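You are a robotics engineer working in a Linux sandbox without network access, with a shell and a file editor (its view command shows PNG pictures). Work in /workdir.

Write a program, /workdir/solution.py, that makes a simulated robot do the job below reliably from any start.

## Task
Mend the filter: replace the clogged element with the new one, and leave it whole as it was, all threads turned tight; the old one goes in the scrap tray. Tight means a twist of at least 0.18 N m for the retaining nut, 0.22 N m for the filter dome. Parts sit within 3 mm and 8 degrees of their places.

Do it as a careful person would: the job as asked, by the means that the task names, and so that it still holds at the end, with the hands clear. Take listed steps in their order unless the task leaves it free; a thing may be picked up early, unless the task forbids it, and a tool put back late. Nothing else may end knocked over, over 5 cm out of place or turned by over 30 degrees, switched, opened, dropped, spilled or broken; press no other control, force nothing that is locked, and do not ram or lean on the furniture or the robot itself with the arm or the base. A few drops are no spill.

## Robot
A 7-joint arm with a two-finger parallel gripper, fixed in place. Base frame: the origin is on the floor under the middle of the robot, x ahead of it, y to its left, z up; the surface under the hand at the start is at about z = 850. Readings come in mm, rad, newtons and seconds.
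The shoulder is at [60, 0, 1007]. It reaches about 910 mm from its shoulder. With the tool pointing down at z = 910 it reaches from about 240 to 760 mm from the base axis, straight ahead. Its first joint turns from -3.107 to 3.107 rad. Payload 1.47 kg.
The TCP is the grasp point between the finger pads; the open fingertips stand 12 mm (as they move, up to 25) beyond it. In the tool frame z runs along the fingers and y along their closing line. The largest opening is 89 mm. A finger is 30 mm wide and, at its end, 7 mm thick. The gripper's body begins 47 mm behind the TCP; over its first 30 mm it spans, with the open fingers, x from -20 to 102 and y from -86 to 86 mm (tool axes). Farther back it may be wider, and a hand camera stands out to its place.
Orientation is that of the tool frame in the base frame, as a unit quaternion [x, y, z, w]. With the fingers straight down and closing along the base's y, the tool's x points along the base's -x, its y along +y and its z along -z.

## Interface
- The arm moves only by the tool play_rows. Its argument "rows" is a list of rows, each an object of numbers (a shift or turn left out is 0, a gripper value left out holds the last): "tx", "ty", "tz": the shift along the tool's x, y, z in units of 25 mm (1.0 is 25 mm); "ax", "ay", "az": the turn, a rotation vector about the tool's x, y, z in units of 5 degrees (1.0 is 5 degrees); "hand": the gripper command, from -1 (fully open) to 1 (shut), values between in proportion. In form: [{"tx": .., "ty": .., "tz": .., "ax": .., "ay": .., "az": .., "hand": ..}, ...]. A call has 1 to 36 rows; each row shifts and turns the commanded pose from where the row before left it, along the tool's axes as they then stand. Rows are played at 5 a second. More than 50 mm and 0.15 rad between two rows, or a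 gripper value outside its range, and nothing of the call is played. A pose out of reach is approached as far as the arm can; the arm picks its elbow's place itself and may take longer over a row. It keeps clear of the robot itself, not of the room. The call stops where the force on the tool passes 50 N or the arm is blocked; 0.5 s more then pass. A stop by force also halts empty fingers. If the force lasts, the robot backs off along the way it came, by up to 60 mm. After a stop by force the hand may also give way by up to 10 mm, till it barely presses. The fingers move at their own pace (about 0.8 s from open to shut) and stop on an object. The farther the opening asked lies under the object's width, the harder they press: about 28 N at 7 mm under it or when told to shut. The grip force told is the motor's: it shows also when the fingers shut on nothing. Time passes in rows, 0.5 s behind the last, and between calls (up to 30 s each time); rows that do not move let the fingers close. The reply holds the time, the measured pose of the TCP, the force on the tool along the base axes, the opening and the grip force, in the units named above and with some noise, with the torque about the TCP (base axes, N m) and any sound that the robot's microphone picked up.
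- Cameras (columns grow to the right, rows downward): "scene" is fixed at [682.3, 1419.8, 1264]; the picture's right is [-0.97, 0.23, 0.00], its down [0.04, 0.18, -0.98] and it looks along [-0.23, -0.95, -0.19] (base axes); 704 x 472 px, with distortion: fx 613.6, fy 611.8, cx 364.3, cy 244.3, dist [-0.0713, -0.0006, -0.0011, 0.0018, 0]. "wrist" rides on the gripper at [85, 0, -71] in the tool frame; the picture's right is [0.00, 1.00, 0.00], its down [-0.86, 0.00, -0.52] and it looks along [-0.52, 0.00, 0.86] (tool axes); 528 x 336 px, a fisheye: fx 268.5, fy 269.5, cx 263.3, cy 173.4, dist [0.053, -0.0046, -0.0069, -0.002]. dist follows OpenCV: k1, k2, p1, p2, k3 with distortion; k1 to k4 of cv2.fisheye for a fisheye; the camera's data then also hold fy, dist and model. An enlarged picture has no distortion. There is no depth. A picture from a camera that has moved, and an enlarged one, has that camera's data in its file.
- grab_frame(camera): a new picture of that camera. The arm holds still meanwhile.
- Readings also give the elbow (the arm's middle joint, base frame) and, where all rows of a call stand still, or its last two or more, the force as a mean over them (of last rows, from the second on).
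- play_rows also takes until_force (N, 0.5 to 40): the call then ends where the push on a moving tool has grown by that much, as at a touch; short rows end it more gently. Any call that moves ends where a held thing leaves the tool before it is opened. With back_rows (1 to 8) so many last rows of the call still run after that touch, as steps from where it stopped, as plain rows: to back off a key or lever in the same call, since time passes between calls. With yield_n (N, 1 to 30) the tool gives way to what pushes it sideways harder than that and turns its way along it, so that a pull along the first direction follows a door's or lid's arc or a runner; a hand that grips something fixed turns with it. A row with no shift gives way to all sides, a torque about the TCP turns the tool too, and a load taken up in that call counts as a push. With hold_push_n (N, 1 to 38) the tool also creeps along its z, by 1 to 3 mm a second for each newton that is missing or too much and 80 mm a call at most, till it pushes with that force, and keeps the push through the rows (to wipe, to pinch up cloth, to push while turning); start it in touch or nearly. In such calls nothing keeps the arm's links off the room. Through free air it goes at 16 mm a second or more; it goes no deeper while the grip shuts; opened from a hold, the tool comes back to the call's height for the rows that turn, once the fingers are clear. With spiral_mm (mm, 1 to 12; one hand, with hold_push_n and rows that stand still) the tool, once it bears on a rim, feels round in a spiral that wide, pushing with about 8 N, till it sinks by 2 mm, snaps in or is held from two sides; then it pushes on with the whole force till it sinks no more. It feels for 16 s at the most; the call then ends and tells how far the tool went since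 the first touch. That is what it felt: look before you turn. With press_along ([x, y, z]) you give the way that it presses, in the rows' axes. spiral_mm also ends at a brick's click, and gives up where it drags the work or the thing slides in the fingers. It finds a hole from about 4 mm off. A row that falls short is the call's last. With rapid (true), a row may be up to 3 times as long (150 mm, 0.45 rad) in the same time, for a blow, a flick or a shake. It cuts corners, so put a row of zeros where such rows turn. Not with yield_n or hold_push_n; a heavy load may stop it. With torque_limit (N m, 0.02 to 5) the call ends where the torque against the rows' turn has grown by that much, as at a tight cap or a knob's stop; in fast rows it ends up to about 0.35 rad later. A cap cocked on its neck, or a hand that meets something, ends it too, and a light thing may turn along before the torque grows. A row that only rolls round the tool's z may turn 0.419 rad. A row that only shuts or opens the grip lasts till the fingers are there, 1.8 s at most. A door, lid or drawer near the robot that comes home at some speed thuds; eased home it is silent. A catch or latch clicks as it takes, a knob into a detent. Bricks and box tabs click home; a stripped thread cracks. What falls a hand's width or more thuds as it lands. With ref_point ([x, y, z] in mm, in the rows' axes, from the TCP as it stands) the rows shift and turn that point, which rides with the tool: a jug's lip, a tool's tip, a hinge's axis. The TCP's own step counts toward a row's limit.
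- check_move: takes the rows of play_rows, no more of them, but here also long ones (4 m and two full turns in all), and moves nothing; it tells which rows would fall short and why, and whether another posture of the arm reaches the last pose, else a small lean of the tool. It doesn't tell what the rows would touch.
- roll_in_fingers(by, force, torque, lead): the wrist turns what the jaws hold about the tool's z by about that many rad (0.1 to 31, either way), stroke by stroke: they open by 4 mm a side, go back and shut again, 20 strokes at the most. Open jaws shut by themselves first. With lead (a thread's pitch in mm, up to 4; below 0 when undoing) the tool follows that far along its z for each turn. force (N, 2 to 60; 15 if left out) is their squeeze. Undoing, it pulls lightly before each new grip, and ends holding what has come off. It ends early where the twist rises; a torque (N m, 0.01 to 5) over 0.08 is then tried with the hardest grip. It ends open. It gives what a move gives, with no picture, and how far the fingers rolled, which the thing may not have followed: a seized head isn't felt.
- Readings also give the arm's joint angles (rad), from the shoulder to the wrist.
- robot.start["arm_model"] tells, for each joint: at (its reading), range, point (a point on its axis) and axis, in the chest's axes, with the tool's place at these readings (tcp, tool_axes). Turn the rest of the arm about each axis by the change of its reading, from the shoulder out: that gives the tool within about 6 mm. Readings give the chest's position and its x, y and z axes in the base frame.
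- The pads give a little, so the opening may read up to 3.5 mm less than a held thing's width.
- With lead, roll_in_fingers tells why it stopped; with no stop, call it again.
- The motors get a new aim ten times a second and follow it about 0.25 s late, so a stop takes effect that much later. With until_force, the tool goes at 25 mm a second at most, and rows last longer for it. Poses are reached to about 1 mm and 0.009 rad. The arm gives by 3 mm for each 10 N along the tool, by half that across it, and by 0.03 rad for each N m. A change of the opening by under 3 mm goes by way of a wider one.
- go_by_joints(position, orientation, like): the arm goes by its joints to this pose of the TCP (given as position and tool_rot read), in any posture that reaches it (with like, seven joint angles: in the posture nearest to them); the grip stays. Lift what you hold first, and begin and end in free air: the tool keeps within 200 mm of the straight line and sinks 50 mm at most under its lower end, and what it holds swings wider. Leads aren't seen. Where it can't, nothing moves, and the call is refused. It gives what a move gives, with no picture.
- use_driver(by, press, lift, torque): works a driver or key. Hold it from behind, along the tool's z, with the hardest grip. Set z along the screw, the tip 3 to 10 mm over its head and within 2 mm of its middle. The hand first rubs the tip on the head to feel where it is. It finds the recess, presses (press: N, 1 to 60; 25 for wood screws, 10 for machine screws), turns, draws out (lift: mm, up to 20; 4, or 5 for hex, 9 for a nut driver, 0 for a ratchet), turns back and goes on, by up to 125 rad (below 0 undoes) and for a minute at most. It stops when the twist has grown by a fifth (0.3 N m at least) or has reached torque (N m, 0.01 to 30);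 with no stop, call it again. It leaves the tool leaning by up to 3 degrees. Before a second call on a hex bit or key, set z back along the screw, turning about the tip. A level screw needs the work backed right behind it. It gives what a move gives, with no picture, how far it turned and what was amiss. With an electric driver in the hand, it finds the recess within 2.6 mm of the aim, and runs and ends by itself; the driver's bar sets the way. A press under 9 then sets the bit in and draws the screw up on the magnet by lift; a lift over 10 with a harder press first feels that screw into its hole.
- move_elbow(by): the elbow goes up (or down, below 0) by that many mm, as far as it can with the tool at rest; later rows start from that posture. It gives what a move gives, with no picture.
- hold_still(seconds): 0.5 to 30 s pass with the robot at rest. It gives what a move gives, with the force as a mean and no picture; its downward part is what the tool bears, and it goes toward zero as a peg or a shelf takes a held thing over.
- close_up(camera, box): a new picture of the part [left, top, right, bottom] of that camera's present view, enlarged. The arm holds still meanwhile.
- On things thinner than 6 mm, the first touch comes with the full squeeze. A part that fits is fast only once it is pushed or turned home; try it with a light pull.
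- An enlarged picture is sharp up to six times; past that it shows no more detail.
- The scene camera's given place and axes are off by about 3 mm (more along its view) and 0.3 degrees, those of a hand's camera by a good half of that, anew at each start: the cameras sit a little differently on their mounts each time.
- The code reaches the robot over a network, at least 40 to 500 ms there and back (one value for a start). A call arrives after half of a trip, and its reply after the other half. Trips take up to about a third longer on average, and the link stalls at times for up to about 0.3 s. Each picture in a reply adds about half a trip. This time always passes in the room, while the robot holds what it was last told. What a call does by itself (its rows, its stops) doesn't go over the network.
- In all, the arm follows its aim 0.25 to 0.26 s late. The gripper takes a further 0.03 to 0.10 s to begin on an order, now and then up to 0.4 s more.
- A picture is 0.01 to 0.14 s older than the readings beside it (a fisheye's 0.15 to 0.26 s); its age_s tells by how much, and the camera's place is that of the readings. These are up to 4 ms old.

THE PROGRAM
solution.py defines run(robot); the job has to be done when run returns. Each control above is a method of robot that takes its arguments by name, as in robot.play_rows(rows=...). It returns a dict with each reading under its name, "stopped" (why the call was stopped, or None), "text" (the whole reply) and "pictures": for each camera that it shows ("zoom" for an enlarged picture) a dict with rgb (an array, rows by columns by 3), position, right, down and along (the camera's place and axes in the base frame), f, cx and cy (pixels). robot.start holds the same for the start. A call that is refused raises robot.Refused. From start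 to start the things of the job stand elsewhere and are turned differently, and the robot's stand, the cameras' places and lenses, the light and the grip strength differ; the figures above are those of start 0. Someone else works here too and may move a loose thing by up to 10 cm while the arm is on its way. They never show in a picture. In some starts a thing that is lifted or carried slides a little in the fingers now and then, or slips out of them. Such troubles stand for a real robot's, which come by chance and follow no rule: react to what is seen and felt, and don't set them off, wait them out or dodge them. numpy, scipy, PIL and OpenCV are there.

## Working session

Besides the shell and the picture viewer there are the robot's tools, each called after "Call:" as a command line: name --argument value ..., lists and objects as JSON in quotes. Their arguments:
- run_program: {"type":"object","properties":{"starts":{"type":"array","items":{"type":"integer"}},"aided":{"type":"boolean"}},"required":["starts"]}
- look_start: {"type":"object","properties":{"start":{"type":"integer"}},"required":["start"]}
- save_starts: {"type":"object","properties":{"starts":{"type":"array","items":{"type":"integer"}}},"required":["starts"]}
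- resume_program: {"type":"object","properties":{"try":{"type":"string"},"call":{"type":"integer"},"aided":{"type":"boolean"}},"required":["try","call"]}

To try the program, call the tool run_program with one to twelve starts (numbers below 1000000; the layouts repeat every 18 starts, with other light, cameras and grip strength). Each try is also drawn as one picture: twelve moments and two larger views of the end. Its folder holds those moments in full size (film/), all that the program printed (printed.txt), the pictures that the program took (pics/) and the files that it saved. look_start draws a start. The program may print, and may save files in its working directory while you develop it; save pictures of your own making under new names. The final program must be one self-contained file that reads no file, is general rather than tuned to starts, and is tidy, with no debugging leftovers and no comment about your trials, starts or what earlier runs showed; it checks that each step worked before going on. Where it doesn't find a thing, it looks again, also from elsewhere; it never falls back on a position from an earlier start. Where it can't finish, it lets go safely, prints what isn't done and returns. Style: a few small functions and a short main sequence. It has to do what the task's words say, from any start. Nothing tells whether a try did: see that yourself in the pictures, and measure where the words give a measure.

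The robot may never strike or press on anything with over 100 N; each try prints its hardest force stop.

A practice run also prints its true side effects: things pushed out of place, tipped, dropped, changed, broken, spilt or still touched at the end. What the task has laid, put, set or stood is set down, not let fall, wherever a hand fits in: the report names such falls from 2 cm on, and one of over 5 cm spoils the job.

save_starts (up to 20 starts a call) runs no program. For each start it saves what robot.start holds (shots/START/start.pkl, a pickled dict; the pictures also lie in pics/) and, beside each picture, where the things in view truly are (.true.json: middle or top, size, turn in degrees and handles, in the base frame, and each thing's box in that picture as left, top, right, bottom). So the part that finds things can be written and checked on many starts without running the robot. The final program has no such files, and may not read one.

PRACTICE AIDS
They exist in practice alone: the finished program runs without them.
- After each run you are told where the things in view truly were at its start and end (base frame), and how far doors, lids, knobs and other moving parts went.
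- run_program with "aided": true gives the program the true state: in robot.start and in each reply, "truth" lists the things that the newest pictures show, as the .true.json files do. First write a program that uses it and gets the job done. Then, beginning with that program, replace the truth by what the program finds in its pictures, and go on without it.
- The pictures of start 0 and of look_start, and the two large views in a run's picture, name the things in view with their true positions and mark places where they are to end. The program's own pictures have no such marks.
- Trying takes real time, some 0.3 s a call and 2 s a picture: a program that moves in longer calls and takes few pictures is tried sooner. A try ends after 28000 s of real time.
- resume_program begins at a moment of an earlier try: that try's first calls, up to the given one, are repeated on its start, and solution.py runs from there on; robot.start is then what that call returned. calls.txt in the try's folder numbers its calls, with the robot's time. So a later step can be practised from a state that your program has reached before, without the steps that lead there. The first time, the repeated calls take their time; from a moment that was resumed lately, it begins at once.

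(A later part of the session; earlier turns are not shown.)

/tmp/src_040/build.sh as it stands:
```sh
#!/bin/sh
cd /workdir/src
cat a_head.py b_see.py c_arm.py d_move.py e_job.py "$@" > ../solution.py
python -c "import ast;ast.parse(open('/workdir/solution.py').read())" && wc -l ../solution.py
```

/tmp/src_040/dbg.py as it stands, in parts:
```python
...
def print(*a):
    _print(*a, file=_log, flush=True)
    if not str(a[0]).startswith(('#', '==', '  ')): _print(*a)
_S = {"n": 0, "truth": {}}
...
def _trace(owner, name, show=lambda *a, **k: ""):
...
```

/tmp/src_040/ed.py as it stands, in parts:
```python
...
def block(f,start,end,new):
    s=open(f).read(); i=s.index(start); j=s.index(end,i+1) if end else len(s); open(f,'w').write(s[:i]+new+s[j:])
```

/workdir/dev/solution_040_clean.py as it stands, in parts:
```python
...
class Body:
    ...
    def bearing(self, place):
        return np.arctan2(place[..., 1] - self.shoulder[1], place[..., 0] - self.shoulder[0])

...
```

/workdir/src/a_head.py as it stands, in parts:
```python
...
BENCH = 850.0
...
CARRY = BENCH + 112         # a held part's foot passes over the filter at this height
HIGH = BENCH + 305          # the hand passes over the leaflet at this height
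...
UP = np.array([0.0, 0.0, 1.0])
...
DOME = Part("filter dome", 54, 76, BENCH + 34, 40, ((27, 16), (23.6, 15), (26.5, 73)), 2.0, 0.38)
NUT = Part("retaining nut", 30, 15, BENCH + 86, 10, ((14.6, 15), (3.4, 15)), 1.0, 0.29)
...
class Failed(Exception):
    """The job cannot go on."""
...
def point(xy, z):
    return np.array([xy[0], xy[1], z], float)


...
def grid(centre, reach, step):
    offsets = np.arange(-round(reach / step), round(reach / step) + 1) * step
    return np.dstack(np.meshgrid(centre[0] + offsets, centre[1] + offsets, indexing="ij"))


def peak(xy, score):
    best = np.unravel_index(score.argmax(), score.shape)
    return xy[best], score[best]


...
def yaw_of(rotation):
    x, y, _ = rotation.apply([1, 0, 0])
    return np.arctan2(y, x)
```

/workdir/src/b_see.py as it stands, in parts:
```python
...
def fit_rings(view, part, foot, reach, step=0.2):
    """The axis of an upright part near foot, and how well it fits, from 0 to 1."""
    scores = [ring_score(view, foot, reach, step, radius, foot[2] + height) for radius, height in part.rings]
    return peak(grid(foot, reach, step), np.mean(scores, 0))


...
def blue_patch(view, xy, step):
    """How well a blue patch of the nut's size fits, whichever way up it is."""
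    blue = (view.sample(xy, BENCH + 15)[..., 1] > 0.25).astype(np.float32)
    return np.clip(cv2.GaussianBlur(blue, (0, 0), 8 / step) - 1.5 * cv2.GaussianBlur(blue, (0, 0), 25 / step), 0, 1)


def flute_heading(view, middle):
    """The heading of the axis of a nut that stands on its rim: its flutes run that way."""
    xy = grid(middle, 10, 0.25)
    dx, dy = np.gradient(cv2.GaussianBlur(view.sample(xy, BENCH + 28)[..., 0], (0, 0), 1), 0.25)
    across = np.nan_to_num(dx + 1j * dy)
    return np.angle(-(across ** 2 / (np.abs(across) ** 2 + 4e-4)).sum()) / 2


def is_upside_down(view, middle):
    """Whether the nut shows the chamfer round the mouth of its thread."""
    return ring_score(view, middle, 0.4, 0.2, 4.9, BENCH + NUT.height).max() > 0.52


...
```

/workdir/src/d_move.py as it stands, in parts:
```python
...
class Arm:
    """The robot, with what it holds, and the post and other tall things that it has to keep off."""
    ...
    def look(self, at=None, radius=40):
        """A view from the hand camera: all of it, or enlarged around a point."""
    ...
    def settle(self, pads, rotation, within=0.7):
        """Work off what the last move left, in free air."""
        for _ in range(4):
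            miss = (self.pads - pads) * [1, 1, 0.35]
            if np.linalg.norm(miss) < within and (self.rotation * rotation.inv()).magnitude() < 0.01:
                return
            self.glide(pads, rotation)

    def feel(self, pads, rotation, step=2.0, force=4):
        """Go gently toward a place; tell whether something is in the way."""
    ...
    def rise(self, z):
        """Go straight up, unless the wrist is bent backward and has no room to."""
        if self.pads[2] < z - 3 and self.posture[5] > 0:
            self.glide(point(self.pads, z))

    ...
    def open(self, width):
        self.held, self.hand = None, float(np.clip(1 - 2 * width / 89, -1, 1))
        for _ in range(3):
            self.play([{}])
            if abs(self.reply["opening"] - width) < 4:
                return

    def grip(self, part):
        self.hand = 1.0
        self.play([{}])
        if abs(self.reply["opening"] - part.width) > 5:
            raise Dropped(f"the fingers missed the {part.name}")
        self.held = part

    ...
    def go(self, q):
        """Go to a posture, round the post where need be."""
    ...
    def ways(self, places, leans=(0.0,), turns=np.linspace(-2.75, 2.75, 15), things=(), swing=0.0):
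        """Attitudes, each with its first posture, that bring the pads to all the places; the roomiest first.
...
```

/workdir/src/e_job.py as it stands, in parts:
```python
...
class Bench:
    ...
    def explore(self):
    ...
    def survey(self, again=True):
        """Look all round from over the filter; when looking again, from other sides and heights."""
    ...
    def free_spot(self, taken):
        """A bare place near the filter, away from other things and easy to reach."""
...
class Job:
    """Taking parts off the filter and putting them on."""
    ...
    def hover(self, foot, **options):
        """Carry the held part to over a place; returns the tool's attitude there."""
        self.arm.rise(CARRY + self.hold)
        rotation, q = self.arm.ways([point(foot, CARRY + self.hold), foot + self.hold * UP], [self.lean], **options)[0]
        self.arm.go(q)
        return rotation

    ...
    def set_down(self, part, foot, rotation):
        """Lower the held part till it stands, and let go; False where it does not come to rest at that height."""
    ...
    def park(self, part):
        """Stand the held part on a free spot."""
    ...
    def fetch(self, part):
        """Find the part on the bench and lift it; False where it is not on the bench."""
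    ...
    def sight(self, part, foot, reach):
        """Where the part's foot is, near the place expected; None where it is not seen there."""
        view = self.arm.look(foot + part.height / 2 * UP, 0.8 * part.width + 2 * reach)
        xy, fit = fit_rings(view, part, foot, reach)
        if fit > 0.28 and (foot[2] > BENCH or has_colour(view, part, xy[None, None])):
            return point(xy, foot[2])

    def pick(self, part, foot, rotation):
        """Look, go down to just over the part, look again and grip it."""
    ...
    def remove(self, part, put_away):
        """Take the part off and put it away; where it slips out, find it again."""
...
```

```bash
cd /workdir/src; cat c_arm.py d_move.py; cat dbg.py x_flip.py ed.py
```

```text
# ---------------------------------------------------------------- the arm's shape

class Body:
    """Kinematics from the robot's own model, and spheres that cover forearm and hand."""

    # (joint, along its axis, radius) and (x, y, z in the tool frame, radius)
    LINKS = np.array([(3, 0, 55), (3, -45, 55), (5, -35, 48)] + [(4, -s, 46) for s in range(0, 301, 30)])
    HAND = np.array([(0, 0, -200, 48), (0, 0, -150, 48), (0, 0, -100, 46), (-48, 0, -90, 28), (50, 0, -95, 18),
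                     (85, 0, -71, 28), (0, 38, -62, 28), (0, -38, -62, 28), (0, 45, -35, 22), (0, -45, -35, 22),
                     (0, 22, 2, 18), (0, -22, 2, 18)])
    # the robot's mast and its head, and the unseen room behind it
    STAND = [Pillar(-100, 172, 30), Pillar(-90, 177, 105, 1600, 1480), Pillar(-3000, 0, 2680)]

    def __init__(self, start):
        model, chest = start["arm_model"], np.array(start["chest position"])
        self.at = np.array(model["at"])
        self.limits = np.array(model["range"]).T * 0.98
        self.pivots = np.array(model["point"] + [model["tcp"]]) + chest
        self.axes = np.array(model["axis"]) / np.linalg.norm(model["axis"], axis=1, keepdims=True)
        self.tool = np.array(model["tool_axes"]).T
        self.shoulder = self.pivots[0]

    def forward(self, q):
        """For postures (..., 7): the joints' points followed by the TCP, their axes, the tool's frame."""
        turns = Rotation.from_rotvec(((q - self.at)[..., None] * self.axes).reshape(-1, 3)).as_matrix()
        turns = turns.reshape(q.shape + (3, 3))
        frame = np.broadcast_to(np.eye(3), q.shape[:-1] + (3, 3))
        points, axes = [np.broadcast_to(self.shoulder, q.shape[:-1] + (3,))], []
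        for i in range(7):
            frame = frame @ turns[..., i, :, :]
            axes.append(frame @ self.axes[i])
            points.append(points[-1] + frame @ (self.pivots[i + 1] - self.pivots[i]))
        return np.stack(points, -2), np.stack(axes, -2), frame @ self.tool

    def swivel(self, points):
        """How far the elbow is swung to the left of the upright plane through shoulder and wrist."""
        out = points[..., 5, :] - self.shoulder
        left = np.cross(UP, out)
        above = np.cross(out, left) / np.linalg.norm(out, axis=-1, keepdims=True)
        elbow = points[..., 3, :] - self.shoulder
        return np.arctan2((elbow * left).sum(-1), (elbow * above).sum(-1))

    def bearing(self, place):
        return np.arctan2(place[..., 1] - self.shoulder[1], place[..., 0] - self.shoulder[0])

    def inverse(self, places, frames, swivels, q=None):
        """Postures for n tool poses and elbow swivels, and which of them are well within reach."""
        if q is None:
            roll = self.bearing(places) - np.arctan2(frames[:, 1, 0], frames[:, 0, 0])
            q = np.stack(np.broadcast_arrays(self.bearing(places) + swivels, 0.5, -1.5 * swivels, 1.3, 0, 1.2,
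                                             (roll + np.pi) % (2 * np.pi) - np.pi), -1)
        for _ in range(16):
            points, _, tool = self.forward(q[:, None] + 1e-5 * np.eye(8, 7, -1))
            miss = np.concatenate([(points[..., 7, :] - places[:, None]) / 300,
                                   (tool - frames[:, None]).reshape(len(q), 8, 9),
                                   (self.swivel(points) - swivels[:, None])[..., None]], -1)
            slope = (miss[:, 1:] - miss[:, :1]) / 1e-5
            step = np.linalg.solve(slope @ slope.swapaxes(1, 2) + 1e-4 * np.eye(7), slope @ miss[:, 0, :, None])[..., 0]
            q = np.clip(q - step / np.maximum(1, np.abs(step).max(1, keepdims=True) / 0.5), *self.limits)
        return q, (np.abs(miss[:, 0]).max(1) < 1e-3) & (q[:, 3] < 2.85)

    def rooms(self, q, obstacles):
        """Gaps between each sphere and the nearest of some pillars."""
        points, axes, tool = self.forward(q)
        joint = self.LINKS[:, 0]
        centres = np.concatenate([points[..., joint, :] + axes[..., joint, :] * self.LINKS[:, 1:2],
                                  points[..., 7:, :] + self.HAND[:, :3] @ tool.swapaxes(-1, -2)], -2)[..., None, :]
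        obstacles = np.reshape(obstacles, (-1, 5))
        aside = distance(centres, obstacles) - obstacles[:, 2]
        above = np.maximum(centres[..., 2] - obstacles[:, 3], obstacles[:, 4] - centres[..., 2])
        gaps = np.where((aside > 0) & (above > 0), np.hypot(aside, above), np.maximum(aside, above))
        return gaps.min(-1, initial=500) - np.r_[self.LINKS[:, 2], self.HAND[:, 3]]

    def ease(self, q, obstacles):
        """Postures that lead straight away from the obstacles until there is room."""
        path = [q]
        while self.rooms(path[-1], obstacles).min() < 20 and len(path) < 40:
            crowding = np.exp(-self.rooms(path[-1] + 1e-3 * np.eye(8, 7, -1), obstacles) / 8).sum(1)
            slope = crowding[1:] - crowding[0]
            path.append(np.clip(path[-1] - 0.015 * slope / np.linalg.norm(slope), *self.limits))
        return path[:0:-8][::-1]

    def legs(self, starts, stops, ends, groups, wanted):
        """For straight moves in joint space on the way between two ends: the room to spare, and the most lean.

        Each group of obstacles is to get the wanted room, or what it has at the ends; the TCP is not to sink.
        """
        q = np.linspace(starts, stops, int(np.abs(stops - starts).max() / 0.09) + 8)
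        points, _, tool = self.forward(q)
        spare = np.min([self.rooms(q, group).min((0, -1)) - min(self.rooms(ends, group).min() - 3, wanted)
                        for group in [*groups, self.STAND]], 0)
        sinks = points[..., 7, 2].min(0) < self.forward(ends)[0][:, 7, 2].min() - 9
        return np.where(sinks, -1, spare), np.arccos(-tool[..., 2, 2].max(0) * 0.999)

    def stations(self, q, toward, count):
        """Random postures of the same kind as q, high above the bench, between q and a bearing."""
        start = self.bearing(self.forward(q)[0][7])
        bearing = start + random.random(count) * (toward - start) + random.normal(0, 0.45, count)
        out = np.stack([np.cos(bearing), np.sin(bearing), 0 * bearing], -1)
        out *= random.triangular(160, 180, 480, (count, 1))
        places = point(self.shoulder, HIGH) + out + random.triangular(5, 15, 120, (count, 1)) * UP
        frames = attitude(bearing + random.uniform(-2.8, 2.8, count)).as_matrix()
        seeds = q + np.outer(bearing - start, np.eye(7)[0])
        postures, reached = self.inverse(places, frames, random.normal(0, 0.3, count), seeds)
        return postures[reached]

    def direct(self, q0, q1, groups):
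        """Postures that lead the TCP straight from q0 to q1, or None."""
        for count in 2, 3, 5:
            path = np.linspace(q0, q1, count)
            points, _, tool = self.forward(path)
            path, reached = self.inverse(np.linspace(*points[[0, -1], 7], count), tool, self.swivel(points), path)
            if reached[1:-1].all() and self.legs(path[:-1], path[1:], path[[0, -1]], groups, 30)[0].min() > 0:
                return list(path[1:])

    def detour(self, q0, q1, post):
        """Postures high above the bench that lead from q0 round the post to q1, or None."""
        ends = np.array([q0, q1])
        near, far = self.bearing(self.forward(ends)[0][:, 7])
        tucked = np.array([near + 0.3 * np.sign(near - far), -0.4, 0, 1.8, 0, 1.8, 0])
        scattered = random.normal(np.vstack([np.linspace(q0, q1, 500), np.linspace(q0, tucked, 2500)]), 0.3)
        nodes = np.vstack([self.stations(q0, far, 80), self.stations(tucked, far, 80), self.stations(q1, near, 80),
                           np.clip(random.permutation(scattered), *(0.95 * self.limits))])
        heights, room = self.forward(nodes)[0][:, 7, 2], self.rooms(nodes, post + self.STAND).min(1)
        nodes = np.vstack([ends, nodes[(heights > HIGH) & (heights < HIGH + 200) & (room > 15)][:240]])
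        length = np.linalg.norm(nodes[:, None] - nodes, axis=-1)
        linked = (length.argsort().argsort() < 12) | (random.random(length.shape) < 0.04)
        linked[:2] = True
        pairs, costs = np.argwhere(np.triu(linked | linked.T, 1)), np.zeros_like(length)
        for batch in np.array_split(pairs[length[tuple(pairs.T)].argsort()], 40):
            i, j = batch.T
            spare, lean = self.legs(nodes[i], nodes[j], ends, [post], 15)
            costs[i, j] = (spare > 0) * (0.3 + length[i, j] + lean ** 5 + np.clip(20 - spare, 0, None) / 10)
        _, after = dijkstra(costs, directed=False, indices=1, return_predecessors=True)
        path = [0]
        while after[path[-1]] >= 0:
            path.append(after[path[-1]])
        return list(nodes[path[1:]]) or None


# ---------------------------------------------------------------- moving

class Arm:
    """The robot, with what it holds, and the post and other tall things that it has to keep off."""

    def __init__(self, robot):
        self.robot, self.reply, self.body = robot, robot.start, Body(robot.start)
        self.post, self.tall = [], []
        self.hand = -1.0
        self.held = None
        self.mount = np.zeros(6)        # error of the hand camera's place and aim, in the tool frame
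        self.first = self.position, self.rotation, View(robot.start["pictures"]["wrist"])

    @property
    def position(self):
        return np.array(self.reply["position"])

    @property
    def rotation(self):
        return Rotation.from_quat(self.reply["tool_rot"])

    @property
    def posture(self):
        return np.array(self.reply["joint angles"])

    @property
    def pads(self):
        return self.position + self.rotation.apply(PAD * UP)

    def look(self, at=None, radius=40):
        """A view from the hand camera: all of it, or enlarged around a point."""
        if at is None:
            picture = self.robot.grab_frame(camera="wrist")["pictures"]["wrist"]
        else:
            position, rotation, view = self.first
            at = position + (rotation * self.rotation.inv()).apply(at - self.position)
            half = min(int(radius * view.picture["f"] / np.linalg.norm(at - view.eye)), 160)
            u, v = np.clip(view.pixels(at), half, np.array(view.tones.shape[1::-1]) - half).astype(int).tolist()
            box = [u - half, v - half, u + half, v + half]
            picture = self.robot.close_up(camera="wrist", box=box)["pictures"]["zoom"]
        return View(picture, self.rotation.apply(self.mount.reshape(2, 3)).ravel())

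    def heed(self, reply):
        """Take in a reply; tell whether a touch or a twist ended the call."""
        self.reply, why = reply, reply["stopped"] or ""
        if self.held and ("left the tool" in why or reply["opening"] < 9):
            part, self.held = self.held, None
            raise Dropped(f"the {part.name} slipped out")
        if "blocked" in why:
            raise Failed(why)
        return bool(why)

    def play(self, rows, **options):
        return self.heed(self.robot.play_rows(rows=[dict(row, hand=self.hand) for row in rows], **options))

    def glide(self, pads, rotation=None, step=15.0, **options):
        """Move the pads' working point in a straight line."""
        start, rotation = self.rotation, self.rotation if rotation is None else rotation
        shift = pads - rotation.apply(PAD * UP) - self.position
        turn = (start.inv() * rotation).as_rotvec()
        count = int(np.clip(np.ceil(max(np.linalg.norm(shift) / step, np.linalg.norm(turn) / 0.1)), 1, 35))
        rows = [np.r_[(start * Rotation.from_rotvec(turn * i / count)).inv().apply(shift) / 25, np.degrees(turn) / 5]
                for i in range(count)]
        names = "tx", "ty", "tz", "ax", "ay", "az"
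        return self.play([dict(zip(names, (row / count).tolist())) for row in rows] + [{}], **options)

    def settle(self, pads, rotation, within=0.7):
        """Work off what the last move left, in free air."""
        for _ in range(4):
            miss = (self.pads - pads) * [1, 1, 0.35]
            if np.linalg.norm(miss) < within and (self.rotation * rotation.inv()).magnitude() < 0.01:
                return
            self.glide(pads, rotation)

    def feel(self, pads, rotation, step=2.0, force=4):
        """Go gently toward a place; tell whether something is in the way."""
        for _ in range(6):
            before = self.position
            if not self.glide(pads, rotation, step, until_force=force):
                return False
            if np.linalg.norm(self.position - before) < 1.0:
                break
        return True

    def rise(self, z):
        """Go straight up, unless the wrist is bent backward and has no room to."""
        if self.pads[2] < z - 3 and self.posture[5] > 0:
            self.glide(point(self.pads, z))

    def roll(self, angle, push=0.0, step=0.4, **options):
        """Turn about the tool's axis, clockwise from above, after a push along it."""
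        angle = np.clip(angle, *(0.95 * self.body.limits[:, 6] - self.posture[6]))
        count = int(abs(angle) / step) + 1
        rows = [{"tz": push / 25}] * bool(push) + [{"az": float(np.degrees(angle) / 5 / count)}] * count
        return self.play(rows + [{}], **options)

    def weigh(self, lift=0.0):
        """The mean upward force on the tool, after raising it by so much."""
        self.play([{"tz": -lift / 25}] + [{}] * 4)
        return self.reply.get("mean force", self.reply["force"])[2]

    def grope(self):
        """Feel round in a spiral, pressing straight down, till the held part sinks into place."""
        self.play([{}] * 3, hold_push_n=8, spiral_mm=4, press_along=self.rotation.inv().apply(-UP).tolist())

    def open(self, width):
        self.held, self.hand = None, float(np.clip(1 - 2 * width / 89, -1, 1))
        for _ in range(3):
            self.play([{}])
            if abs(self.reply["opening"] - width) < 4:
                return

    def grip(self, part):
        self.hand = 1.0
        self.play([{}])
        if abs(self.reply["opening"] - part.width) > 5:
            raise Dropped(f"the fingers missed the {part.name}")
        self.held = part

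    def jump(self, q, hop=1.2):
        """Go straight to a posture, by the joints."""
        hops = int(np.abs(q - self.posture)[:6].max() / hop) + 1
        for step in np.linspace(self.posture, q, hops + 1)[1:]:
            points, _, tool = self.body.forward(step)
            if self.heed(self.robot.go_by_joints(position=points[7].tolist(), like=step.tolist(),
                                                 orientation=Rotation.from_matrix(tool).as_quat().tolist())):
                raise Failed(self.reply["stopped"])

    def go(self, q):
        """Go to a posture, round the post where need be."""
        for attempt in range(24):
            try:
                for step in self.body.ease(self.posture, self.post + self.body.STAND):
                    self.jump(step)
                route = None if attempt % 2 else self.body.direct(self.posture, q, [self.post, self.tall])
                if not route:
                    self.rise(HIGH)
                    route = self.body.detour(self.posture, q, self.post)
                for step in route or []:
                    self.jump(step, 1.2 / (1 + attempt % 3))
                if route:
                    return
            except self.robot.Refused:
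                pass
        raise Failed("there is no clear way past the post")

    def ways(self, places, leans=(0.0,), turns=np.linspace(-2.75, 2.75, 15), things=(), swing=0.0):
        """Attitudes, each with its first posture, that bring the pads to all the places; the roomiest first.

        The elbow swings aside while the tool rolls, the more so the farther out it begins: room is kept for
        so much swing at the last place.
        """
        places, found = np.atleast_2d(places), []
        turn, swivel = (a.ravel() for a in np.meshgrid(turns, [0, -0.35, 0.35, -0.7, 0.7, -1.1, 1.1]))
        for lean in leans:
            rotations = attitude(self.body.bearing(places[0]) + turn, lean)
            solved = [self.body.inverse(place - rotations.apply(PAD * UP), rotations.as_matrix(), swivel + swung)
                      for place, swung in [(place, 0) for place in places] + [(places[-1], swing)] * bool(swing)]
            q, reached = np.array([s[0] for s in solved]), np.all([s[1] for s in solved], 0)
            to_post = self.body.rooms(q, self.post).min((0, 2))
            to_things = self.body.rooms(q[-1], things).min(1)
            merit = (3 * np.minimum(to_things, 15) + np.minimum(to_post, 35) + 0.5 * np.minimum(to_post, 100)
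                     - 80 * abs(lean) - (80 if swing else 15) * np.abs(swivel) - 3 * np.abs(q[0] - self.posture).sum(1))
            found += [(merit[i], turn[i], rotations[i], q[0, i]) for i in np.flatnonzero(reached & (to_post > 10))]
            if any(way[0] > 70 for way in found):
                break
        best = []
        for way in sorted(found, key=lambda way: -way[0]):
            if all(abs(way[1] - other[1]) > 0.7 for other in best):
                best.append(way)
        if not best:
            raise Failed(f"no posture reaches {places[-1].round()}")
        return [way[2:] for way in best]


# ======== development hooks
import time as _time, traceback as _tb
np.set_printoptions(precision=2, suppress=True, linewidth=200)
_print = print
_log = open('log.txt', 'w')
def print(*a):
    _print(*a, file=_log, flush=True)
    if not str(a[0]).startswith(('#', '==', '  ')): _print(*a)
_S = {"n": 0, "truth": {}}


class _Spy:
    def __init__(self, robot):
        self._r = robot; self.start = robot.start; self.Refused = robot.Refused
        self._truth(robot.start)

    def _truth(self, r):
        for t in r.get("truth") or []:
            if "centre" not in t: continue
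            old = _S["truth"].get(t["name"]); new = (np.array(t["centre"]), t["tilt"])
            if old is None or np.abs(old[0] - new[0]).max() > (1.5 if t["name"] in ("leaflet", "scrap tray") else 25) or abs(old[1] - new[1]) > 10:
                print("      TRUTH", t["name"], t["centre"], "tilt", t["tilt"])
                _S["truth"][t["name"]] = new

    def __getattr__(self, name):
        def call(**k):
            _S["n"] += 1
            try:
                r = getattr(self._r, name)(**k)
            except self.Refused as e:
                print(f"#{_S['n']} {name} REFUSED {e} {k.get('position')} like {np.array(k.get('like', 0))} from {_S['arm'].posture}"); raise
            if "position" in r:
                R = Rotation.from_quat(r["tool_rot"]).as_matrix(); arm = _S.get("arm")
                x = [l[:110] for l in r["text"].split("\n") if l.strip() and not l.startswith(("chest", "elbow", "joints allow", "t:", "position", "tool_rot", "force", "mean force", "wrist_t", "opening", "gripper_f", "joint ang", "stops so", "hardest"))]
                q = np.array(r["joint angles"])
                extra = f"sw {arm.body.swivel(arm.body.forward(q)[0]):.2f} room {arm.body.rooms(q, arm.post).min():.0f}" if arm else ""
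                opts = {a: b for a, b in k.items() if a not in ("rows", "position", "orientation", "like")}
                print(f"#{_S['n']} {name[:4]}{len(k.get('rows', []))} {opts or ''} t{r['t']} {r['position']} y{np.degrees(np.arctan2(R[1,0],R[0,0])):.0f} l{np.round(R[:2,2]*1000).astype(int)} F{r.get('mean force', r['force'])} T{r['wrist_torque'][2]} o{r['opening']} g{r['gripper_force']} j7 {q[6]:.2f} {extra} {'; '.join(x)}")
            else:
                print(f"#{_S['n']} {name}")
            self._truth(r)
            return r
        return call


def _trace(owner, name, show=lambda *a, **k: ""):
    f = getattr(owner, name) if not isinstance(owner, dict) else owner[name]
    def g(*a, **k):
        names = [x.name for x in a if isinstance(x, Part)]
        if not isinstance(owner, dict): print("==", name, *names)
        r = f(*a, **k)
        print("  ->", name, *names, show(r, *a, **k))
        return r
    if isinstance(owner, dict): owner[name] = g
    else: setattr(owner, name, g)


_G = globals()
_trace(_G, "fit_rings", lambda r, v, p, foot, *a: f"foot {foot} d {r[0]-foot[:2]} fit {r[1]:.2f}")
_trace(_G, "is_free", lambda r, *a: r)
_hc = has_colour
def has_colour(view, part, xy):
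    if xy.size == 2: print("  colour", view.probe(xy)((part.width / 2, 0, part.height / 2)).ravel(), _hc(view, part, xy))
    return _hc(view, part, xy)
_trace(_G, "fit_tray", lambda r, *a: r)
_trace(_G, "find_post", lambda r, arm, s: np.array(arm.post))
_trace(_G, "find_filter", lambda r, *a: r)
_trace(_G, "calibrate", lambda r, arm, a: f"{r} MOUNT {arm.mount[:3].round(3).tolist()+arm.mount[3:].round(5).tolist()}")
_trace(Bench, "survey", lambda r, b, **k: {p.name: v for p, v in b.places.items()})
_trace(Body, "detour", lambda r, *a: r and len(r))
_trace(Bench, "free_spot", lambda r, *a: r)
for _n in ("park", "scrap", "fetch", "pick", "unscrew", "put_on", "tighten", "screw_on", "sits", "set_down"):
    _trace(Job, _n, lambda r, *a, **k: r)
_init = Arm.__init__
def _arm_init(self, robot):
    _init(self, robot); _S["arm"] = self
Arm.__init__ = _arm_init
_ls = least_squares
def least_squares(*a, **k):
    r = _ls(*a, **k); k["loss"] == "cauchy" and print("  residuals", r.fun[6:]); return r
_run = run
def run(robot):
    try:
        _run(_Spy(robot))
    except Exception:
        print('\n'.join(l for l in _tb.format_exc().split('\n') if not set(l) <= set(' ~^'))[-160:])
def _run(robot):
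    job = Job(Arm(robot)); b, arm = job.bench, job.arm
    b.explore()
    job.remove(DOME, job.park); job.remove(NUT, job.park)
    print("parked at call", _S["n"], "POST", np.array(arm.post), "AXIS", b.axis)
    arm.open(54)
    yaw = job.quarter_turn(point(b.places[NUT], BENCH), -0.5)
    foot = point(b.places[NUT], BENCH)
    print("yaw", yaw, "foot", foot, "call", _S["n"])
    for turn in (-2.2, -1.4, -0.6, 0, 0.8, 1.6, 2.4):
        arm.go(arm.ways(point(foot, CARRY + 25), turns=[turn])[0][1])
        arm.look(foot + 10 * UP, 55)
    b.survey()
    print([(t["centre"], t["tilt"], t["turn"] if "turn" in t else t) for t in arm.reply.get("truth", []) if t["name"] == "retaining nut"])
def sub(f,a,b):
    s=open(f).read(); assert s.count(a)==1,(f,a,s.count(a)); open(f,'w').write(s.replace(a,b))
def block(f,start,end,new):
    s=open(f).read(); i=s.index(start); j=s.index(end,i+1) if end else len(s); open(f,'w').write(s[:i]+new+s[j:])
```

```bash
cd /workdir/src; cat > /tmp/e.py <<'EOF'
from ed import *
block('e_job.py', '    def fetch(self, part):', '    def sight(self, part, foot, reach):', '''    def fetch(self, part):
        """Find the part on the bench and lift it; False where it is not on the bench."""
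        arm, bench = self.arm, self.bench
        for attempt in range(4):
            if attempt or bench.places.get(part) is None:
                bench.places[part] = None
                bench.survey()
                if bench.places[part] is None:
                    return False
                if part is NUT and not self.right_nut():
                    continue
            foot = point(bench.places[part], BENCH)
            arm.open(part.width + 24)
            places = [point(foot, CARRY + part.hold + 3), foot + part.hold * UP]
            for rotation, q in arm.ways(places, leans=(0, 0.25, 0.4, 0.6), things=bench.things(part))[:2]:
                arm.go(q)
                if self.pick(part, foot, rotation):
                    return True
                arm.rise(CARRY + 25)
        raise Failed(f"the {part.name} cannot be picked up")

    def right_nut(self):
        """See that the nut lies the right way up, turning it over where need be; False where it is not seen."""
        arm, bench = self.arm, self.bench
        top_faces = arm.body.bearing(bench.places[NUT])
        for _ in range(6):
            foot = point(bench.places[NUT], BENCH)
            arm.open(NUT.width + 24)
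            arm.go(arm.ways(point(foot, CARRY + 25), things=bench.things())[0][1])
            view, xy = arm.look(foot + 10 * UP, 55), grid(foot, 45, 1.0)
            middle, blueness = peak(xy, blue_patch(view, xy, 1.0))
            if blueness < 0.3:
                break
            axis, flatness = fit_rings(view, NUT, point(middle, BENCH), 12)
            if flatness < 0.6:
                heading = flute_heading(view, middle)
                heading += np.pi * round((top_faces - heading) / np.pi)
                self.quarter_turn(middle, -0.2, turns=[heading - arm.body.bearing(middle)])
            elif is_upside_down(view, axis):
                top_faces = self.quarter_turn(axis, -0.5)
            else:
                bench.places[NUT] = axis
                return True
        return False

    def quarter_turn(self, spot, lean, **options):
        """Grip the nut across, and set it down with the tool leaning far forward; returns the tool's yaw there."""
        arm, bench = self.arm, self.bench
        things = bench.things(NUT) + [pillar._replace(radius=60, top=HIGH) for pillar in arm.tall]
        self.hold = 10 + 15 * abs(np.sin(lean))
        pads = point(spot, BENCH + self.hold)
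        rotation, q = arm.ways([point(spot, CARRY + self.hold), pads], [lean], things=things, **options)[0]
        arm.go(q)
        if arm.feel(pads, rotation, step=4):
            arm.rise(CARRY + 25)
            return yaw_of(rotation)
        arm.settle(pads, rotation, 0.9)
        arm.grip(NUT)
        self.lean, self.hold, bench.places[NUT] = 0.9, 16, None
        spot = bench.places[NUT] = bench.free_spot([])
        rotation = self.hover(point(spot, BENCH), turns=np.linspace(-1.6, 1.6, 9), things=things)
        if not self.set_down(NUT, point(spot, BENCH), rotation):
            raise Failed("there is no room to turn the nut over")
        return yaw_of(rotation)

''')
EOF
PYTHONPATH=. python /tmp/e.py
cat > x_flip.py <<'EOF'
def _nut(arm):
    return [(t["centre"], t["tilt"]) for t in arm.reply.get("truth", []) if t["name"] == "retaining nut"]
_qt = Job.quarter_turn
def _qt2(self, spot, lean, **k):
    print("== quarter_turn", spot, lean, k, "truth", _nut(self.arm))
    r = _qt(self, spot, lean, **k); print("quarter turn from", spot, lean, "->", self.bench.places[NUT], f"yaw {r:.2f}", "call", _S["n"]); return r
Job.quarter_turn = _qt2
_trace(_G, "is_upside_down", lambda r, *a: r)
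_trace(_G, "flute_heading", lambda r, *a: r)
_trace(_G, "blue_patch", lambda r, *a: r.max())
def _run(robot):
    job = Job(Arm(robot)); b, arm = job.bench, job.arm
    b.explore()
    job.remove(DOME, job.park); job.remove(NUT, job.park)
    print("parked at call", _S["n"], "POST", np.array(arm.post), "AXIS", b.axis)
    arm.open(54)
    # topple: once (odd) or twice
    _iud = globals()["is_upside_down"]
    globals()["is_upside_down"] = lambda v, m: not _iud(v, m)
    print("flip over:", job.right_nut(), _nut(arm))
    globals()["is_upside_down"] = _iud
    b.places[NUT] = None
    print("fetch:", job.fetch(NUT), _nut(arm))
    job.park(NUT)
    arm.look()
    print("end", _nut(arm))
EOF
./build.sh dbg.py x_flip.py; awk 'length>120{print FILENAME": "FNR}' [a-e]_*.py
```

```text
1126 ../solution.py
```

Call:
run_program --starts '[243,4,120,121]' --aided true

```text
start 243: the program ran to its end; ended at 366 s after 158 calls; force stops 0; side effects: none; picture: runs/043_start243/film.png
truly, at the start (base frame, mm): new element middle [383.0, 485.0, 870.0], turned 68.0 degrees; retaining nut middle [424.0, 325.0, 943.0], turned -135.0 degrees; filter dome middle [424.0, 325.0, 922.0], turned -135.0 degrees; clogged element middle [424.0, 325.0, 916.0], turned -135.0 degrees; vac scrap top [302.0, 409.0, 854.0], turned 147.0 degrees; scrap tray middle [302.0, 409.0, 864.0], turned 147.0 degrees
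truly, at the end (base frame, mm): new element middle [383.0, 485.0, 870.0], turned 68.0 degrees; retaining nut middle [297.0, 254.0, 865.0], turned -135.0 degrees; filter dome middle [515.0, 398.0, 888.0], turned 54.0 degrees; clogged element middle [424.0, 325.0, 916.0], turned -135.0 degrees; vac scrap top [302.0, 409.0, 854.0], turned 147.0 degrees; scrap tray middle [302.0, 409.0, 864.0], turned 147.0 degrees; leaflet middle [524.0, 161.0, 983.0], turned -155.0 degrees
parked at call 139 POST [[  70.7  317.    30.  3000.     0. ]] AXIS [424.31 325.1 ]
File "solution.py", line 425, in heed
    raise Failed(why)
<run_path>.Failed: stopped in row 9: the arm was blocked; the commanded pose is now the measured one

start 4: the program ran to its end; ended at 332 s after 159 calls; force stops 0; side effects: vac nut is still touched; vac dome is still touched; picture: runs/043_start4/film.png
truly, at the start (base frame, mm): new element middle [683.0, 319.0, 870.0], turned -7.0 degrees; retaining nut middle [566.0, 255.0, 943.0], turned -135.0 degrees; filter dome middle [566.0, 255.0, 922.0], turned -135.0 degrees; clogged element middle [566.0, 255.0, 916.0], turned -135.0 degrees; vac scrap top [480.0, 381.0, 854.0], turned 34.0 degrees; leaflet middle [753.0, 88.0, 983.0], turned -127.0 degrees; scrap tray middle [480.0, 381.0, 864.0], turned 34.0 degrees
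truly, at the end (base frame, mm): new element middle [683.0, 319.0, 870.0], turned -7.0 degrees; retaining nut middle [503.0, 72.0, 906.0], turned -172.0 degrees; filter dome middle [477.0, 178.0, 888.0], turned 43.0 degrees; clogged element middle [566.0, 255.0, 916.0], turned -135.0 degrees; vac scrap top [480.0, 381.0, 854.0], turned 34.0 degrees; leaflet middle [753.0, 88.0, 983.0], turned -127.0 degrees; scrap tray middle [480.0, 381.0, 864.0], turned 34.0 degrees
parked at call 144 POST [[ 218.7  243.7   30.  3000.     0. ]] AXIS [565.44 253.91]
File "solution.py", line 814, in quarter_turn
    raise Failed("there is no room to turn the nut over")
<run_path>.Failed: there is no room to turn the nut over

start 120: the program ran to its end; ended at 461 s after 234 calls; force stops 0; side effects: vac nut is still touched; vac clogged is still touched; picture: runs/043_start120/film.png
truly, at the start (base frame, mm): new element middle [545.0, 394.0, 870.0], turned 75.0 degrees; retaining nut middle [530.0, 290.0, 943.0], turned -135.0 degrees; filter dome middle [530.0, 290.0, 922.0], turned -135.0 degrees; clogged element middle [530.0, 290.0, 916.0], turned -135.0 degrees; vac scrap top [449.0, 180.0, 854.0], turned -135.0 degrees
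truly, at the end (base frame, mm): new element middle [545.0, 394.0, 870.0], turned 75.0 degrees; retaining nut middle [630.0, 362.0, 889.0], turned 84.0 degrees; filter dome middle [435.0, 330.0, 888.0], turned 57.0 degrees; clogged element middle [530.0, 290.0, 916.0], turned -135.0 degrees; vac scrap top [449.0, 180.0, 854.0], turned -135.0 degrees; scrap tray middle [449.0, 180.0, 864.0], turned -135.0 degrees; leaflet middle [703.0, 97.0, 983.0], turned -121.0 degrees
parked at call 157 POST [[ 169.2  276.    30.  3000.     0. ]] AXIS [530.3  290.07]
quarter turn from [360.3  274.27] -0.5 -> [360.3  275.07] yaw -0.05 call 165
quarter turn from [360.5  273.87] -0.5 -> [360.3  275.07] yaw 2.34 call 189
quarter turn from [353.3  277.07] -0.2 -> [360.3  275.07] yaw 2.34 call 205
flip over: True [([366.0, 269.0, 857.0], 180)]
File "solution.py", line 814, in quarter_turn
    raise Failed("there is no room to turn the nut over")
<run_path>.Failed: there is no room to turn the nut over

start 121: the program ran to its end; ended at 510 s after 245 calls; force stops 0; side effects: none; picture: runs/043_start121/film.png
truly, at the start (base frame, mm): new element middle [423.0, 425.0, 870.0], turned 171.0 degrees; retaining nut middle [389.0, 290.0, 943.0], turned -135.0 degrees; filter dome middle [389.0, 290.0, 922.0], turned -135.0 degrees; clogged element middle [389.0, 290.0, 916.0], turned -135.0 degrees; vac scrap top [264.0, 348.0, 854.0], turned -46.0 degrees; scrap tray middle [264.0, 348.0, 864.0], turned -46.0 degrees
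truly, at the end (base frame, mm): new element middle [423.0, 425.0, 870.0], turned 171.0 degrees; retaining nut middle [382.0, 525.0, 857.0], turned -75.0 degrees; filter dome middle [534.0, 407.0, 888.0], turned 56.0 degrees; clogged element middle [389.0, 290.0, 916.0], turned -135.0 degrees; vac scrap top [264.0, 348.0, 854.0], turned -46.0 degrees; scrap tray middle [264.0, 348.0, 864.0], turned -46.0 degrees; leaflet middle [512.0, 141.0, 983.0], turned -135.0 degrees
parked at call 141 POST [[  52.9  294.7   30.  3000.     0. ]] AXIS [389.19 289.71]
quarter turn from [324.79 467.61] -0.5 -> [324.19 467.21] yaw 2.26 call 158
quarter turn from [325.19 475.21] -0.2 -> [324.19 467.21] yaw 2.26 call 175
flip over: True [([326.0, 463.0, 857.0], 180)]
quarter turn from [325.69 463.41] -0.5 -> [381.69 524.71] yaw 0.62 call 204
quarter turn from [390.69 522.71] -0.2 -> [381.69 524.71] yaw 0.62 call 223
fetch: True [([373.0, 521.0, 857.0], 0)]
end [([382.0, 525.0, 857.0], 0)]
```

```bash
cd /workdir/runs; for s in 243 4 120; do echo "=== $s"; awk '/parked at call/{f=1} f' 043_start$s/log.txt | cut -c1-230 | tail -n 32; done
```

```text
=== 243
#142 go_b0  t323.1 [296.6, 264.7, 1003.2] y139 l[ 3 -3] F[-0.8, 0.0, -0.2] T-0.03 o53.8 g0.1 j7 -1.58 sw 0.01 room 103 
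#143 close_up
  -> blue_patch 0.57606786
  -> fit_rings retaining nut foot [295.81 266.1  850.  ] d [ 1.  -1.4] fit 0.88
  -> is_upside_down False
== quarter_turn [296.81 264.7 ] -0.5 {} truth [([297.0, 265.0, 857.0], 0)]
#144 go_b0  t327.9 [298.7, 271.9, 993.7] y71 l[-158 -453] F[-0.1, -0.2, 0.0] T0.01 o53.8 g0.1 j7 -0.27 sw -0.00 room 101 
#145 play30 {'until_force': 4} t334.8 [300.2, 273.1, 880.5] y70 l[-157 -454] F[0.6, 1.2, -0.8] T-0.01 o53.8 g0.1 j7 -0.21 sw -0.01 room 105 
#146 play2  t336.0 [298.9, 271.3, 881.7] y71 l[-160 -450] F[-0.5, -0.4, 0.9] T0.02 o53.8 g0.0 j7 -0.23 sw -0.01 room 105 
#147 play1  t337.5 [299.0, 271.4, 881.7] y71 l[-160 -450] F[-0.12, 0.07, 0.4] T-0.02 o30.9 g27.9 j7 -0.23 sw -0.01 room 105 
== free_spot
  -> free_spot [296.81 265.1 ]
#148 play9  t340.1 [298.5, 272.0, 991.9] y71 l[-160 -450] F[0.6, -0.3, -0.4] T0.01 o30.9 g28.2 j7 -0.27 sw -0.00 room 102 
      TRUTH retaining nut [296.0, 265.0, 968.0] tilt 0
#149 go_b0  t345.3 [296.2, 272.3, 991.1] y33 l[ -34 -719] F[0.4, -0.8, -0.1] T0.02 o30.9 g27.7 j7 0.41 sw -0.09 room 77 
      TRUTH retaining nut [299.0, 257.0, 971.0] tilt 31
#150 go_b0  t347.1 [293.4, 272.1, 989.8] y15 l[ 158 -806] F[-0.6, -0.8, 0.1] T0.0 o30.9 g27.9 j7 1.07 sw -0.26 room 68 
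      TRUTH retaining nut [302.0, 254.0, 975.0] tilt 57
#151 go_b0  t349.0 [290.4, 273.2, 988.6] y5 l[ 372 -734] F[0.0, 0.4, 0.3] T0.01 o30.9 g28.0 j7 1.77 sw -0.42 room 48 
      TRUTH retaining nut [304.0, 256.0, 977.0] tilt 74
#152 go_b0  t351.0 [287.4, 273.7, 987.7] y-43 l[ 570 -537] F[0.4, 0.3, 0.3] T0.01 o30.9 g28.2 j7 2.63 sw -0.63 room 12 
== set_down retaining nut
#153 play21 {'until_force': 4} t356.1 [287.0, 274.2, 891.2] y-44 l[ 566 -543] F[0.1, 0.0, 0.0] T0.02 o30.9 g27.5 j7 2.79 sw -0.63 room 24 
      TRUTH retaining nut [303.0, 258.0, 880.0] tilt 80
#154 play13 {'until_force': 4} t358.8 [288.2, 273.5, 877.4] y-44 l[ 566 -543] F[-0.2, 0.9, 1.4] T0.01 o30.9 g27.4 j7 2.81 sw -0.63 room 26 stopped in row 9: the force on the tool changed by as much as was asked; the commanded pose
#155 play6 {'until_force': 4} t360.1 [288.1, 273.4, 877.4] y-44 l[ 566 -543] F[-0.2, -0.9, 0.3] T0.0 o30.9 g28.3 j7 2.81 sw -0.63 room 26 stopped in row 2: the force on the tool changed by as much as was asked; the commanded pose 
#156 play1  t361.4 [288.1, 273.5, 877.4] y-44 l[ 566 -543] F[-0.19, -0.08, 0.13] T0.01 o45.8 g0.1 j7 2.81 sw -0.63 room 26 
#157 play3  t362.9 [288.4, 273.5, 891.2] y-44 l[ 570 -536] F[-0.9, -0.4, 0.1] T0.03 o45.8 g0.0 j7 2.78 sw -0.61 room 22 
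#158 play9  t365.5 [289.1, 274.3, 991.9] y-44 l[ 570 -536] F[0.3, -0.7, -1.1] T-0.02 o45.8 g0.1 j7 2.61 sw -0.60 room 12 the wrist leant on something, up to 16 N; stopped in row 9: the arm was blocked; the commanded pose is now th
File "solution.py", line 425, in heed
    raise Failed(why)
<run_path>.Failed: stopped in row 9: the arm was blocked; the commanded pose is now the measured one
=== 4
parked at call 144 POST [[ 218.7  243.7   30.  3000.     0. ]] AXIS [565.44 253.91]
#145 play1  t296.6 [499.1, 80.6, 1002.5] y146 l[-6  2] F[-0.02, -0.08, 0.23] T-0.01 o53.4 g0.1 j7 -2.37 sw 0.00 room 135 
#146 play1  t297.4 [499.1, 80.6, 1002.5] y146 l[-6  2] F[0.08, -0.36, 0.26] T0.01 o53.4 g0.0 j7 -2.37 sw 0.00 room 135 
#147 go_b0  t301.2 [500.4, 81.5, 1003.7] y146 l[3 1] F[-0.2, -0.4, -0.4] T0.06 o53.4 g0.1 j7 -2.36 sw 0.00 room 134 
#148 close_up
  -> blue_patch 0.5762695
  -> fit_rings retaining nut foot [498.44  80.41 850.  ] d [ 1.6 -0.8] fit 0.86
  -> is_upside_down False
== quarter_turn [500.04  79.61] -0.5 {} truth [([501.0, 80.0, 857.0], 0)]
#149 go_b0  t306.0 [504.8, 85.9, 993.5] y55 l[-274 -395] F[-0.1, -0.6, -1.0] T-0.03 o53.4 g0.1 j7 -0.58 sw -0.01 room 102 
#150 play30 {'until_force': 4} t312.6 [505.6, 86.8, 880.2] y55 l[-274 -395] F[-0.2, -0.6, -1.0] T-0.01 o53.4 g0.0 j7 -0.50 sw -0.02 room 105 
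#151 play2  t313.6 [504.0, 86.2, 881.3] y55 l[-274 -395] F[-0.6, 0.6, -0.6] T-0.02 o53.4 g0.1 j7 -0.50 sw -0.02 room 105 
#152 play1  t314.9 [504.1, 86.3, 881.2] y55 l[-274 -395] F[0.04, -0.12, -0.13] T0.03 o30.8 g27.8 j7 -0.50 sw -0.02 room 105 
== free_spot
  -> free_spot [500.44  81.41]
#153 play9  t317.3 [503.2, 85.5, 992.2] y55 l[-274 -395] F[-1.2, 0.2, 0.3] T0.02 o30.8 g28.3 j7 -0.57 sw -0.01 room 102 
      TRUTH retaining nut [499.0, 80.0, 969.0] tilt 0
#154 go_b0  t321.7 [502.2, 87.6, 991.7] y14 l[-307 -590] F[0.0, -0.7, -0.1] T-0.02 o30.8 g27.6 j7 0.14 sw -0.14 room 105 
      TRUTH retaining nut [499.0, 74.0, 971.0] tilt 26
#155 go_b0  t323.3 [501.4, 90.3, 990.7] y-12 l[-228 -719] F[-0.5, 0.3, -0.8] T0.04 o30.8 g27.7 j7 0.86 sw -0.29 room 113 
      TRUTH retaining nut [501.0, 72.0, 974.0] tilt 51
#156 go_b0  t325.0 [500.3, 91.7, 989.5] y-31 l[ -77 -779] F[-0.2, -0.6, -0.8] T-0.01 o30.8 g27.5 j7 1.64 sw -0.49 room 123 
      TRUTH retaining nut [502.0, 71.0, 977.0] tilt 71
#157 go_b0  t326.8 [498.6, 93.8, 988.1] y-81 l[ 118 -773] F[-0.6, -0.4, 0.4] T0.02 o30.8 g28.1 j7 2.49 sw -0.60 room 111 
== set_down retaining nut
#158 play21 {'until_force': 4} t330.6 [498.9, 93.9, 918.1] y-81 l[ 117 -774] F[0.2, 0.4, -0.2] T0.01 o30.8 g27.9 j7 2.60 sw -0.65 room 125 stopped in row 16: the force on the tool changed by as much as was asked; the commanded pos
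      TRUTH retaining nut [502.0, 72.0, 907.0] tilt 80
#159 play7 {'until_force': 4} t331.8 [499.3, 93.9, 917.7] y-81 l[ 120 -770] F[-0.8, -0.4, 2.5] T0.05 o30.8 g27.7 j7 2.60 sw -0.64 room 125 stopped in row 2: the force on the tool changed by as much as was asked; the commanded pose
  -> set_down retaining nut False
File "solution.py", line 814, in quarter_turn
    raise Failed("there is no room to turn the nut over")
<run_path>.Failed: there is no room to turn the nut over
=== 120
  -> blue_patch 0.57399917
  -> fit_rings retaining nut foot [366.3  268.07 850.  ] d [-0.4  0.4] fit 0.88
  -> is_upside_down True
== quarter_turn [365.9  268.47] -0.5 {} truth [([366.0, 269.0, 857.0], 180)]
#222 play13  t431.1 [366.2, 269.4, 1170.5] y-71 l[-1 -4] F[-0.2, -0.4, 0.2] T-0.02 o53.6 g0.0 j7 1.96 sw 0.00 room 58 
== detour
  -> detour 2
#223 go_b0  t434.8 [506.1, 229.9, 1203.9] y-45 l[ 348 -164] F[0.2, -0.1, -0.6] T-0.01 o53.6 g0.1 j7 1.36 sw 0.07 room 73 
#224 go_b0  t436.8 [370.7, 262.8, 992.8] y-49 l[-318  360] F[0.9, 0.2, -1.0] T-0.03 o53.6 g0.1 j7 1.39 sw -0.39 room 135 
#225 play29 {'until_force': 4} t443.2 [370.9, 263.6, 882.5] y-49 l[-318  360] F[0.2, -0.1, -0.7] T0.01 o53.6 g0.0 j7 1.10 sw -0.18 room 135 
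#226 play2  t444.2 [371.4, 262.4, 880.7] y-49 l[-317  358] F[0.8, 0.8, 0.7] T-0.02 o53.6 g0.1 j7 1.10 sw -0.18 room 136 
#227 play1  t445.4 [371.2, 262.6, 880.7] y-49 l[-315  361] F[-0.06, -0.17, 0.37] T0.0 o31.1 g28.5 j7 1.10 sw -0.18 room 136 
== free_spot
  -> free_spot [625.3  355.07]
#228 play9  t447.8 [372.3, 262.4, 992.7] y-49 l[-315  361] F[0.0, 0.2, 0.3] T-0.02 o31.1 g27.4 j7 1.38 sw -0.37 room 137 
      TRUTH retaining nut [367.0, 269.0, 969.0] tilt 180
#229 go_b0  t450.2 [434.7, 283.2, 991.5] y-13 l[-279  598] F[1.0, -0.5, 0.1] T0.05 o31.1 g27.4 j7 0.59 sw -0.36 room 194 
      TRUTH retaining nut [431.0, 297.0, 971.0] tilt 153
#230 go_b0  t451.7 [495.8, 303.4, 990.9] y5 l[-109  710] F[-0.8, 0.6, 0.2] T0.0 o31.1 g27.7 j7 -0.07 sw -0.28 room 203 
      TRUTH retaining nut [497.0, 321.0, 973.0] tilt 130
#231 go_b0  t453.3 [557.4, 324.3, 989.2] y19 l[152 719] F[0.3, -0.2, -0.6] T0.03 o31.1 g28.0 j7 -0.77 sw -0.14 room 161 
      TRUTH retaining nut [564.0, 343.0, 974.0] tilt 111
#232 go_b0  t455.1 [618.2, 344.8, 987.7] y55 l[450 640] F[-0.2, -0.3, 0.7] T-0.03 o31.1 g28.0 j7 -1.55 sw -0.00 room 106 
      TRUTH retaining nut [631.0, 362.0, 975.0] tilt 100
== set_down retaining nut
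#233 play21 {'until_force': 4} t459.8 [618.0, 345.2, 901.7] y55 l[447 642] F[0.8, -0.6, -0.3] T-0.02 o31.1 g28.0 j7 -1.96 sw -0.03 room 112 stopped in row 20: the force on the tool changed by as much as was asked; the commanded po
      TRUTH retaining nut [630.0, 363.0, 889.0] tilt 100
#234 play4 {'until_force': 4} t460.9 [618.4, 344.6, 901.4] y55 l[444 644] F[-0.2, -0.4, 0.4] T0.0 o31.1 g27.7 j7 -1.96 sw -0.03 room 112 stopped in row 3: the force on the tool changed by as much as was asked; the commanded pose n
  -> set_down retaining nut False
File "solution.py", line 814, in quarter_turn
    raise Failed("there is no room to turn the nut over")
<run_path>.Failed: there is no room to turn the nut over
```

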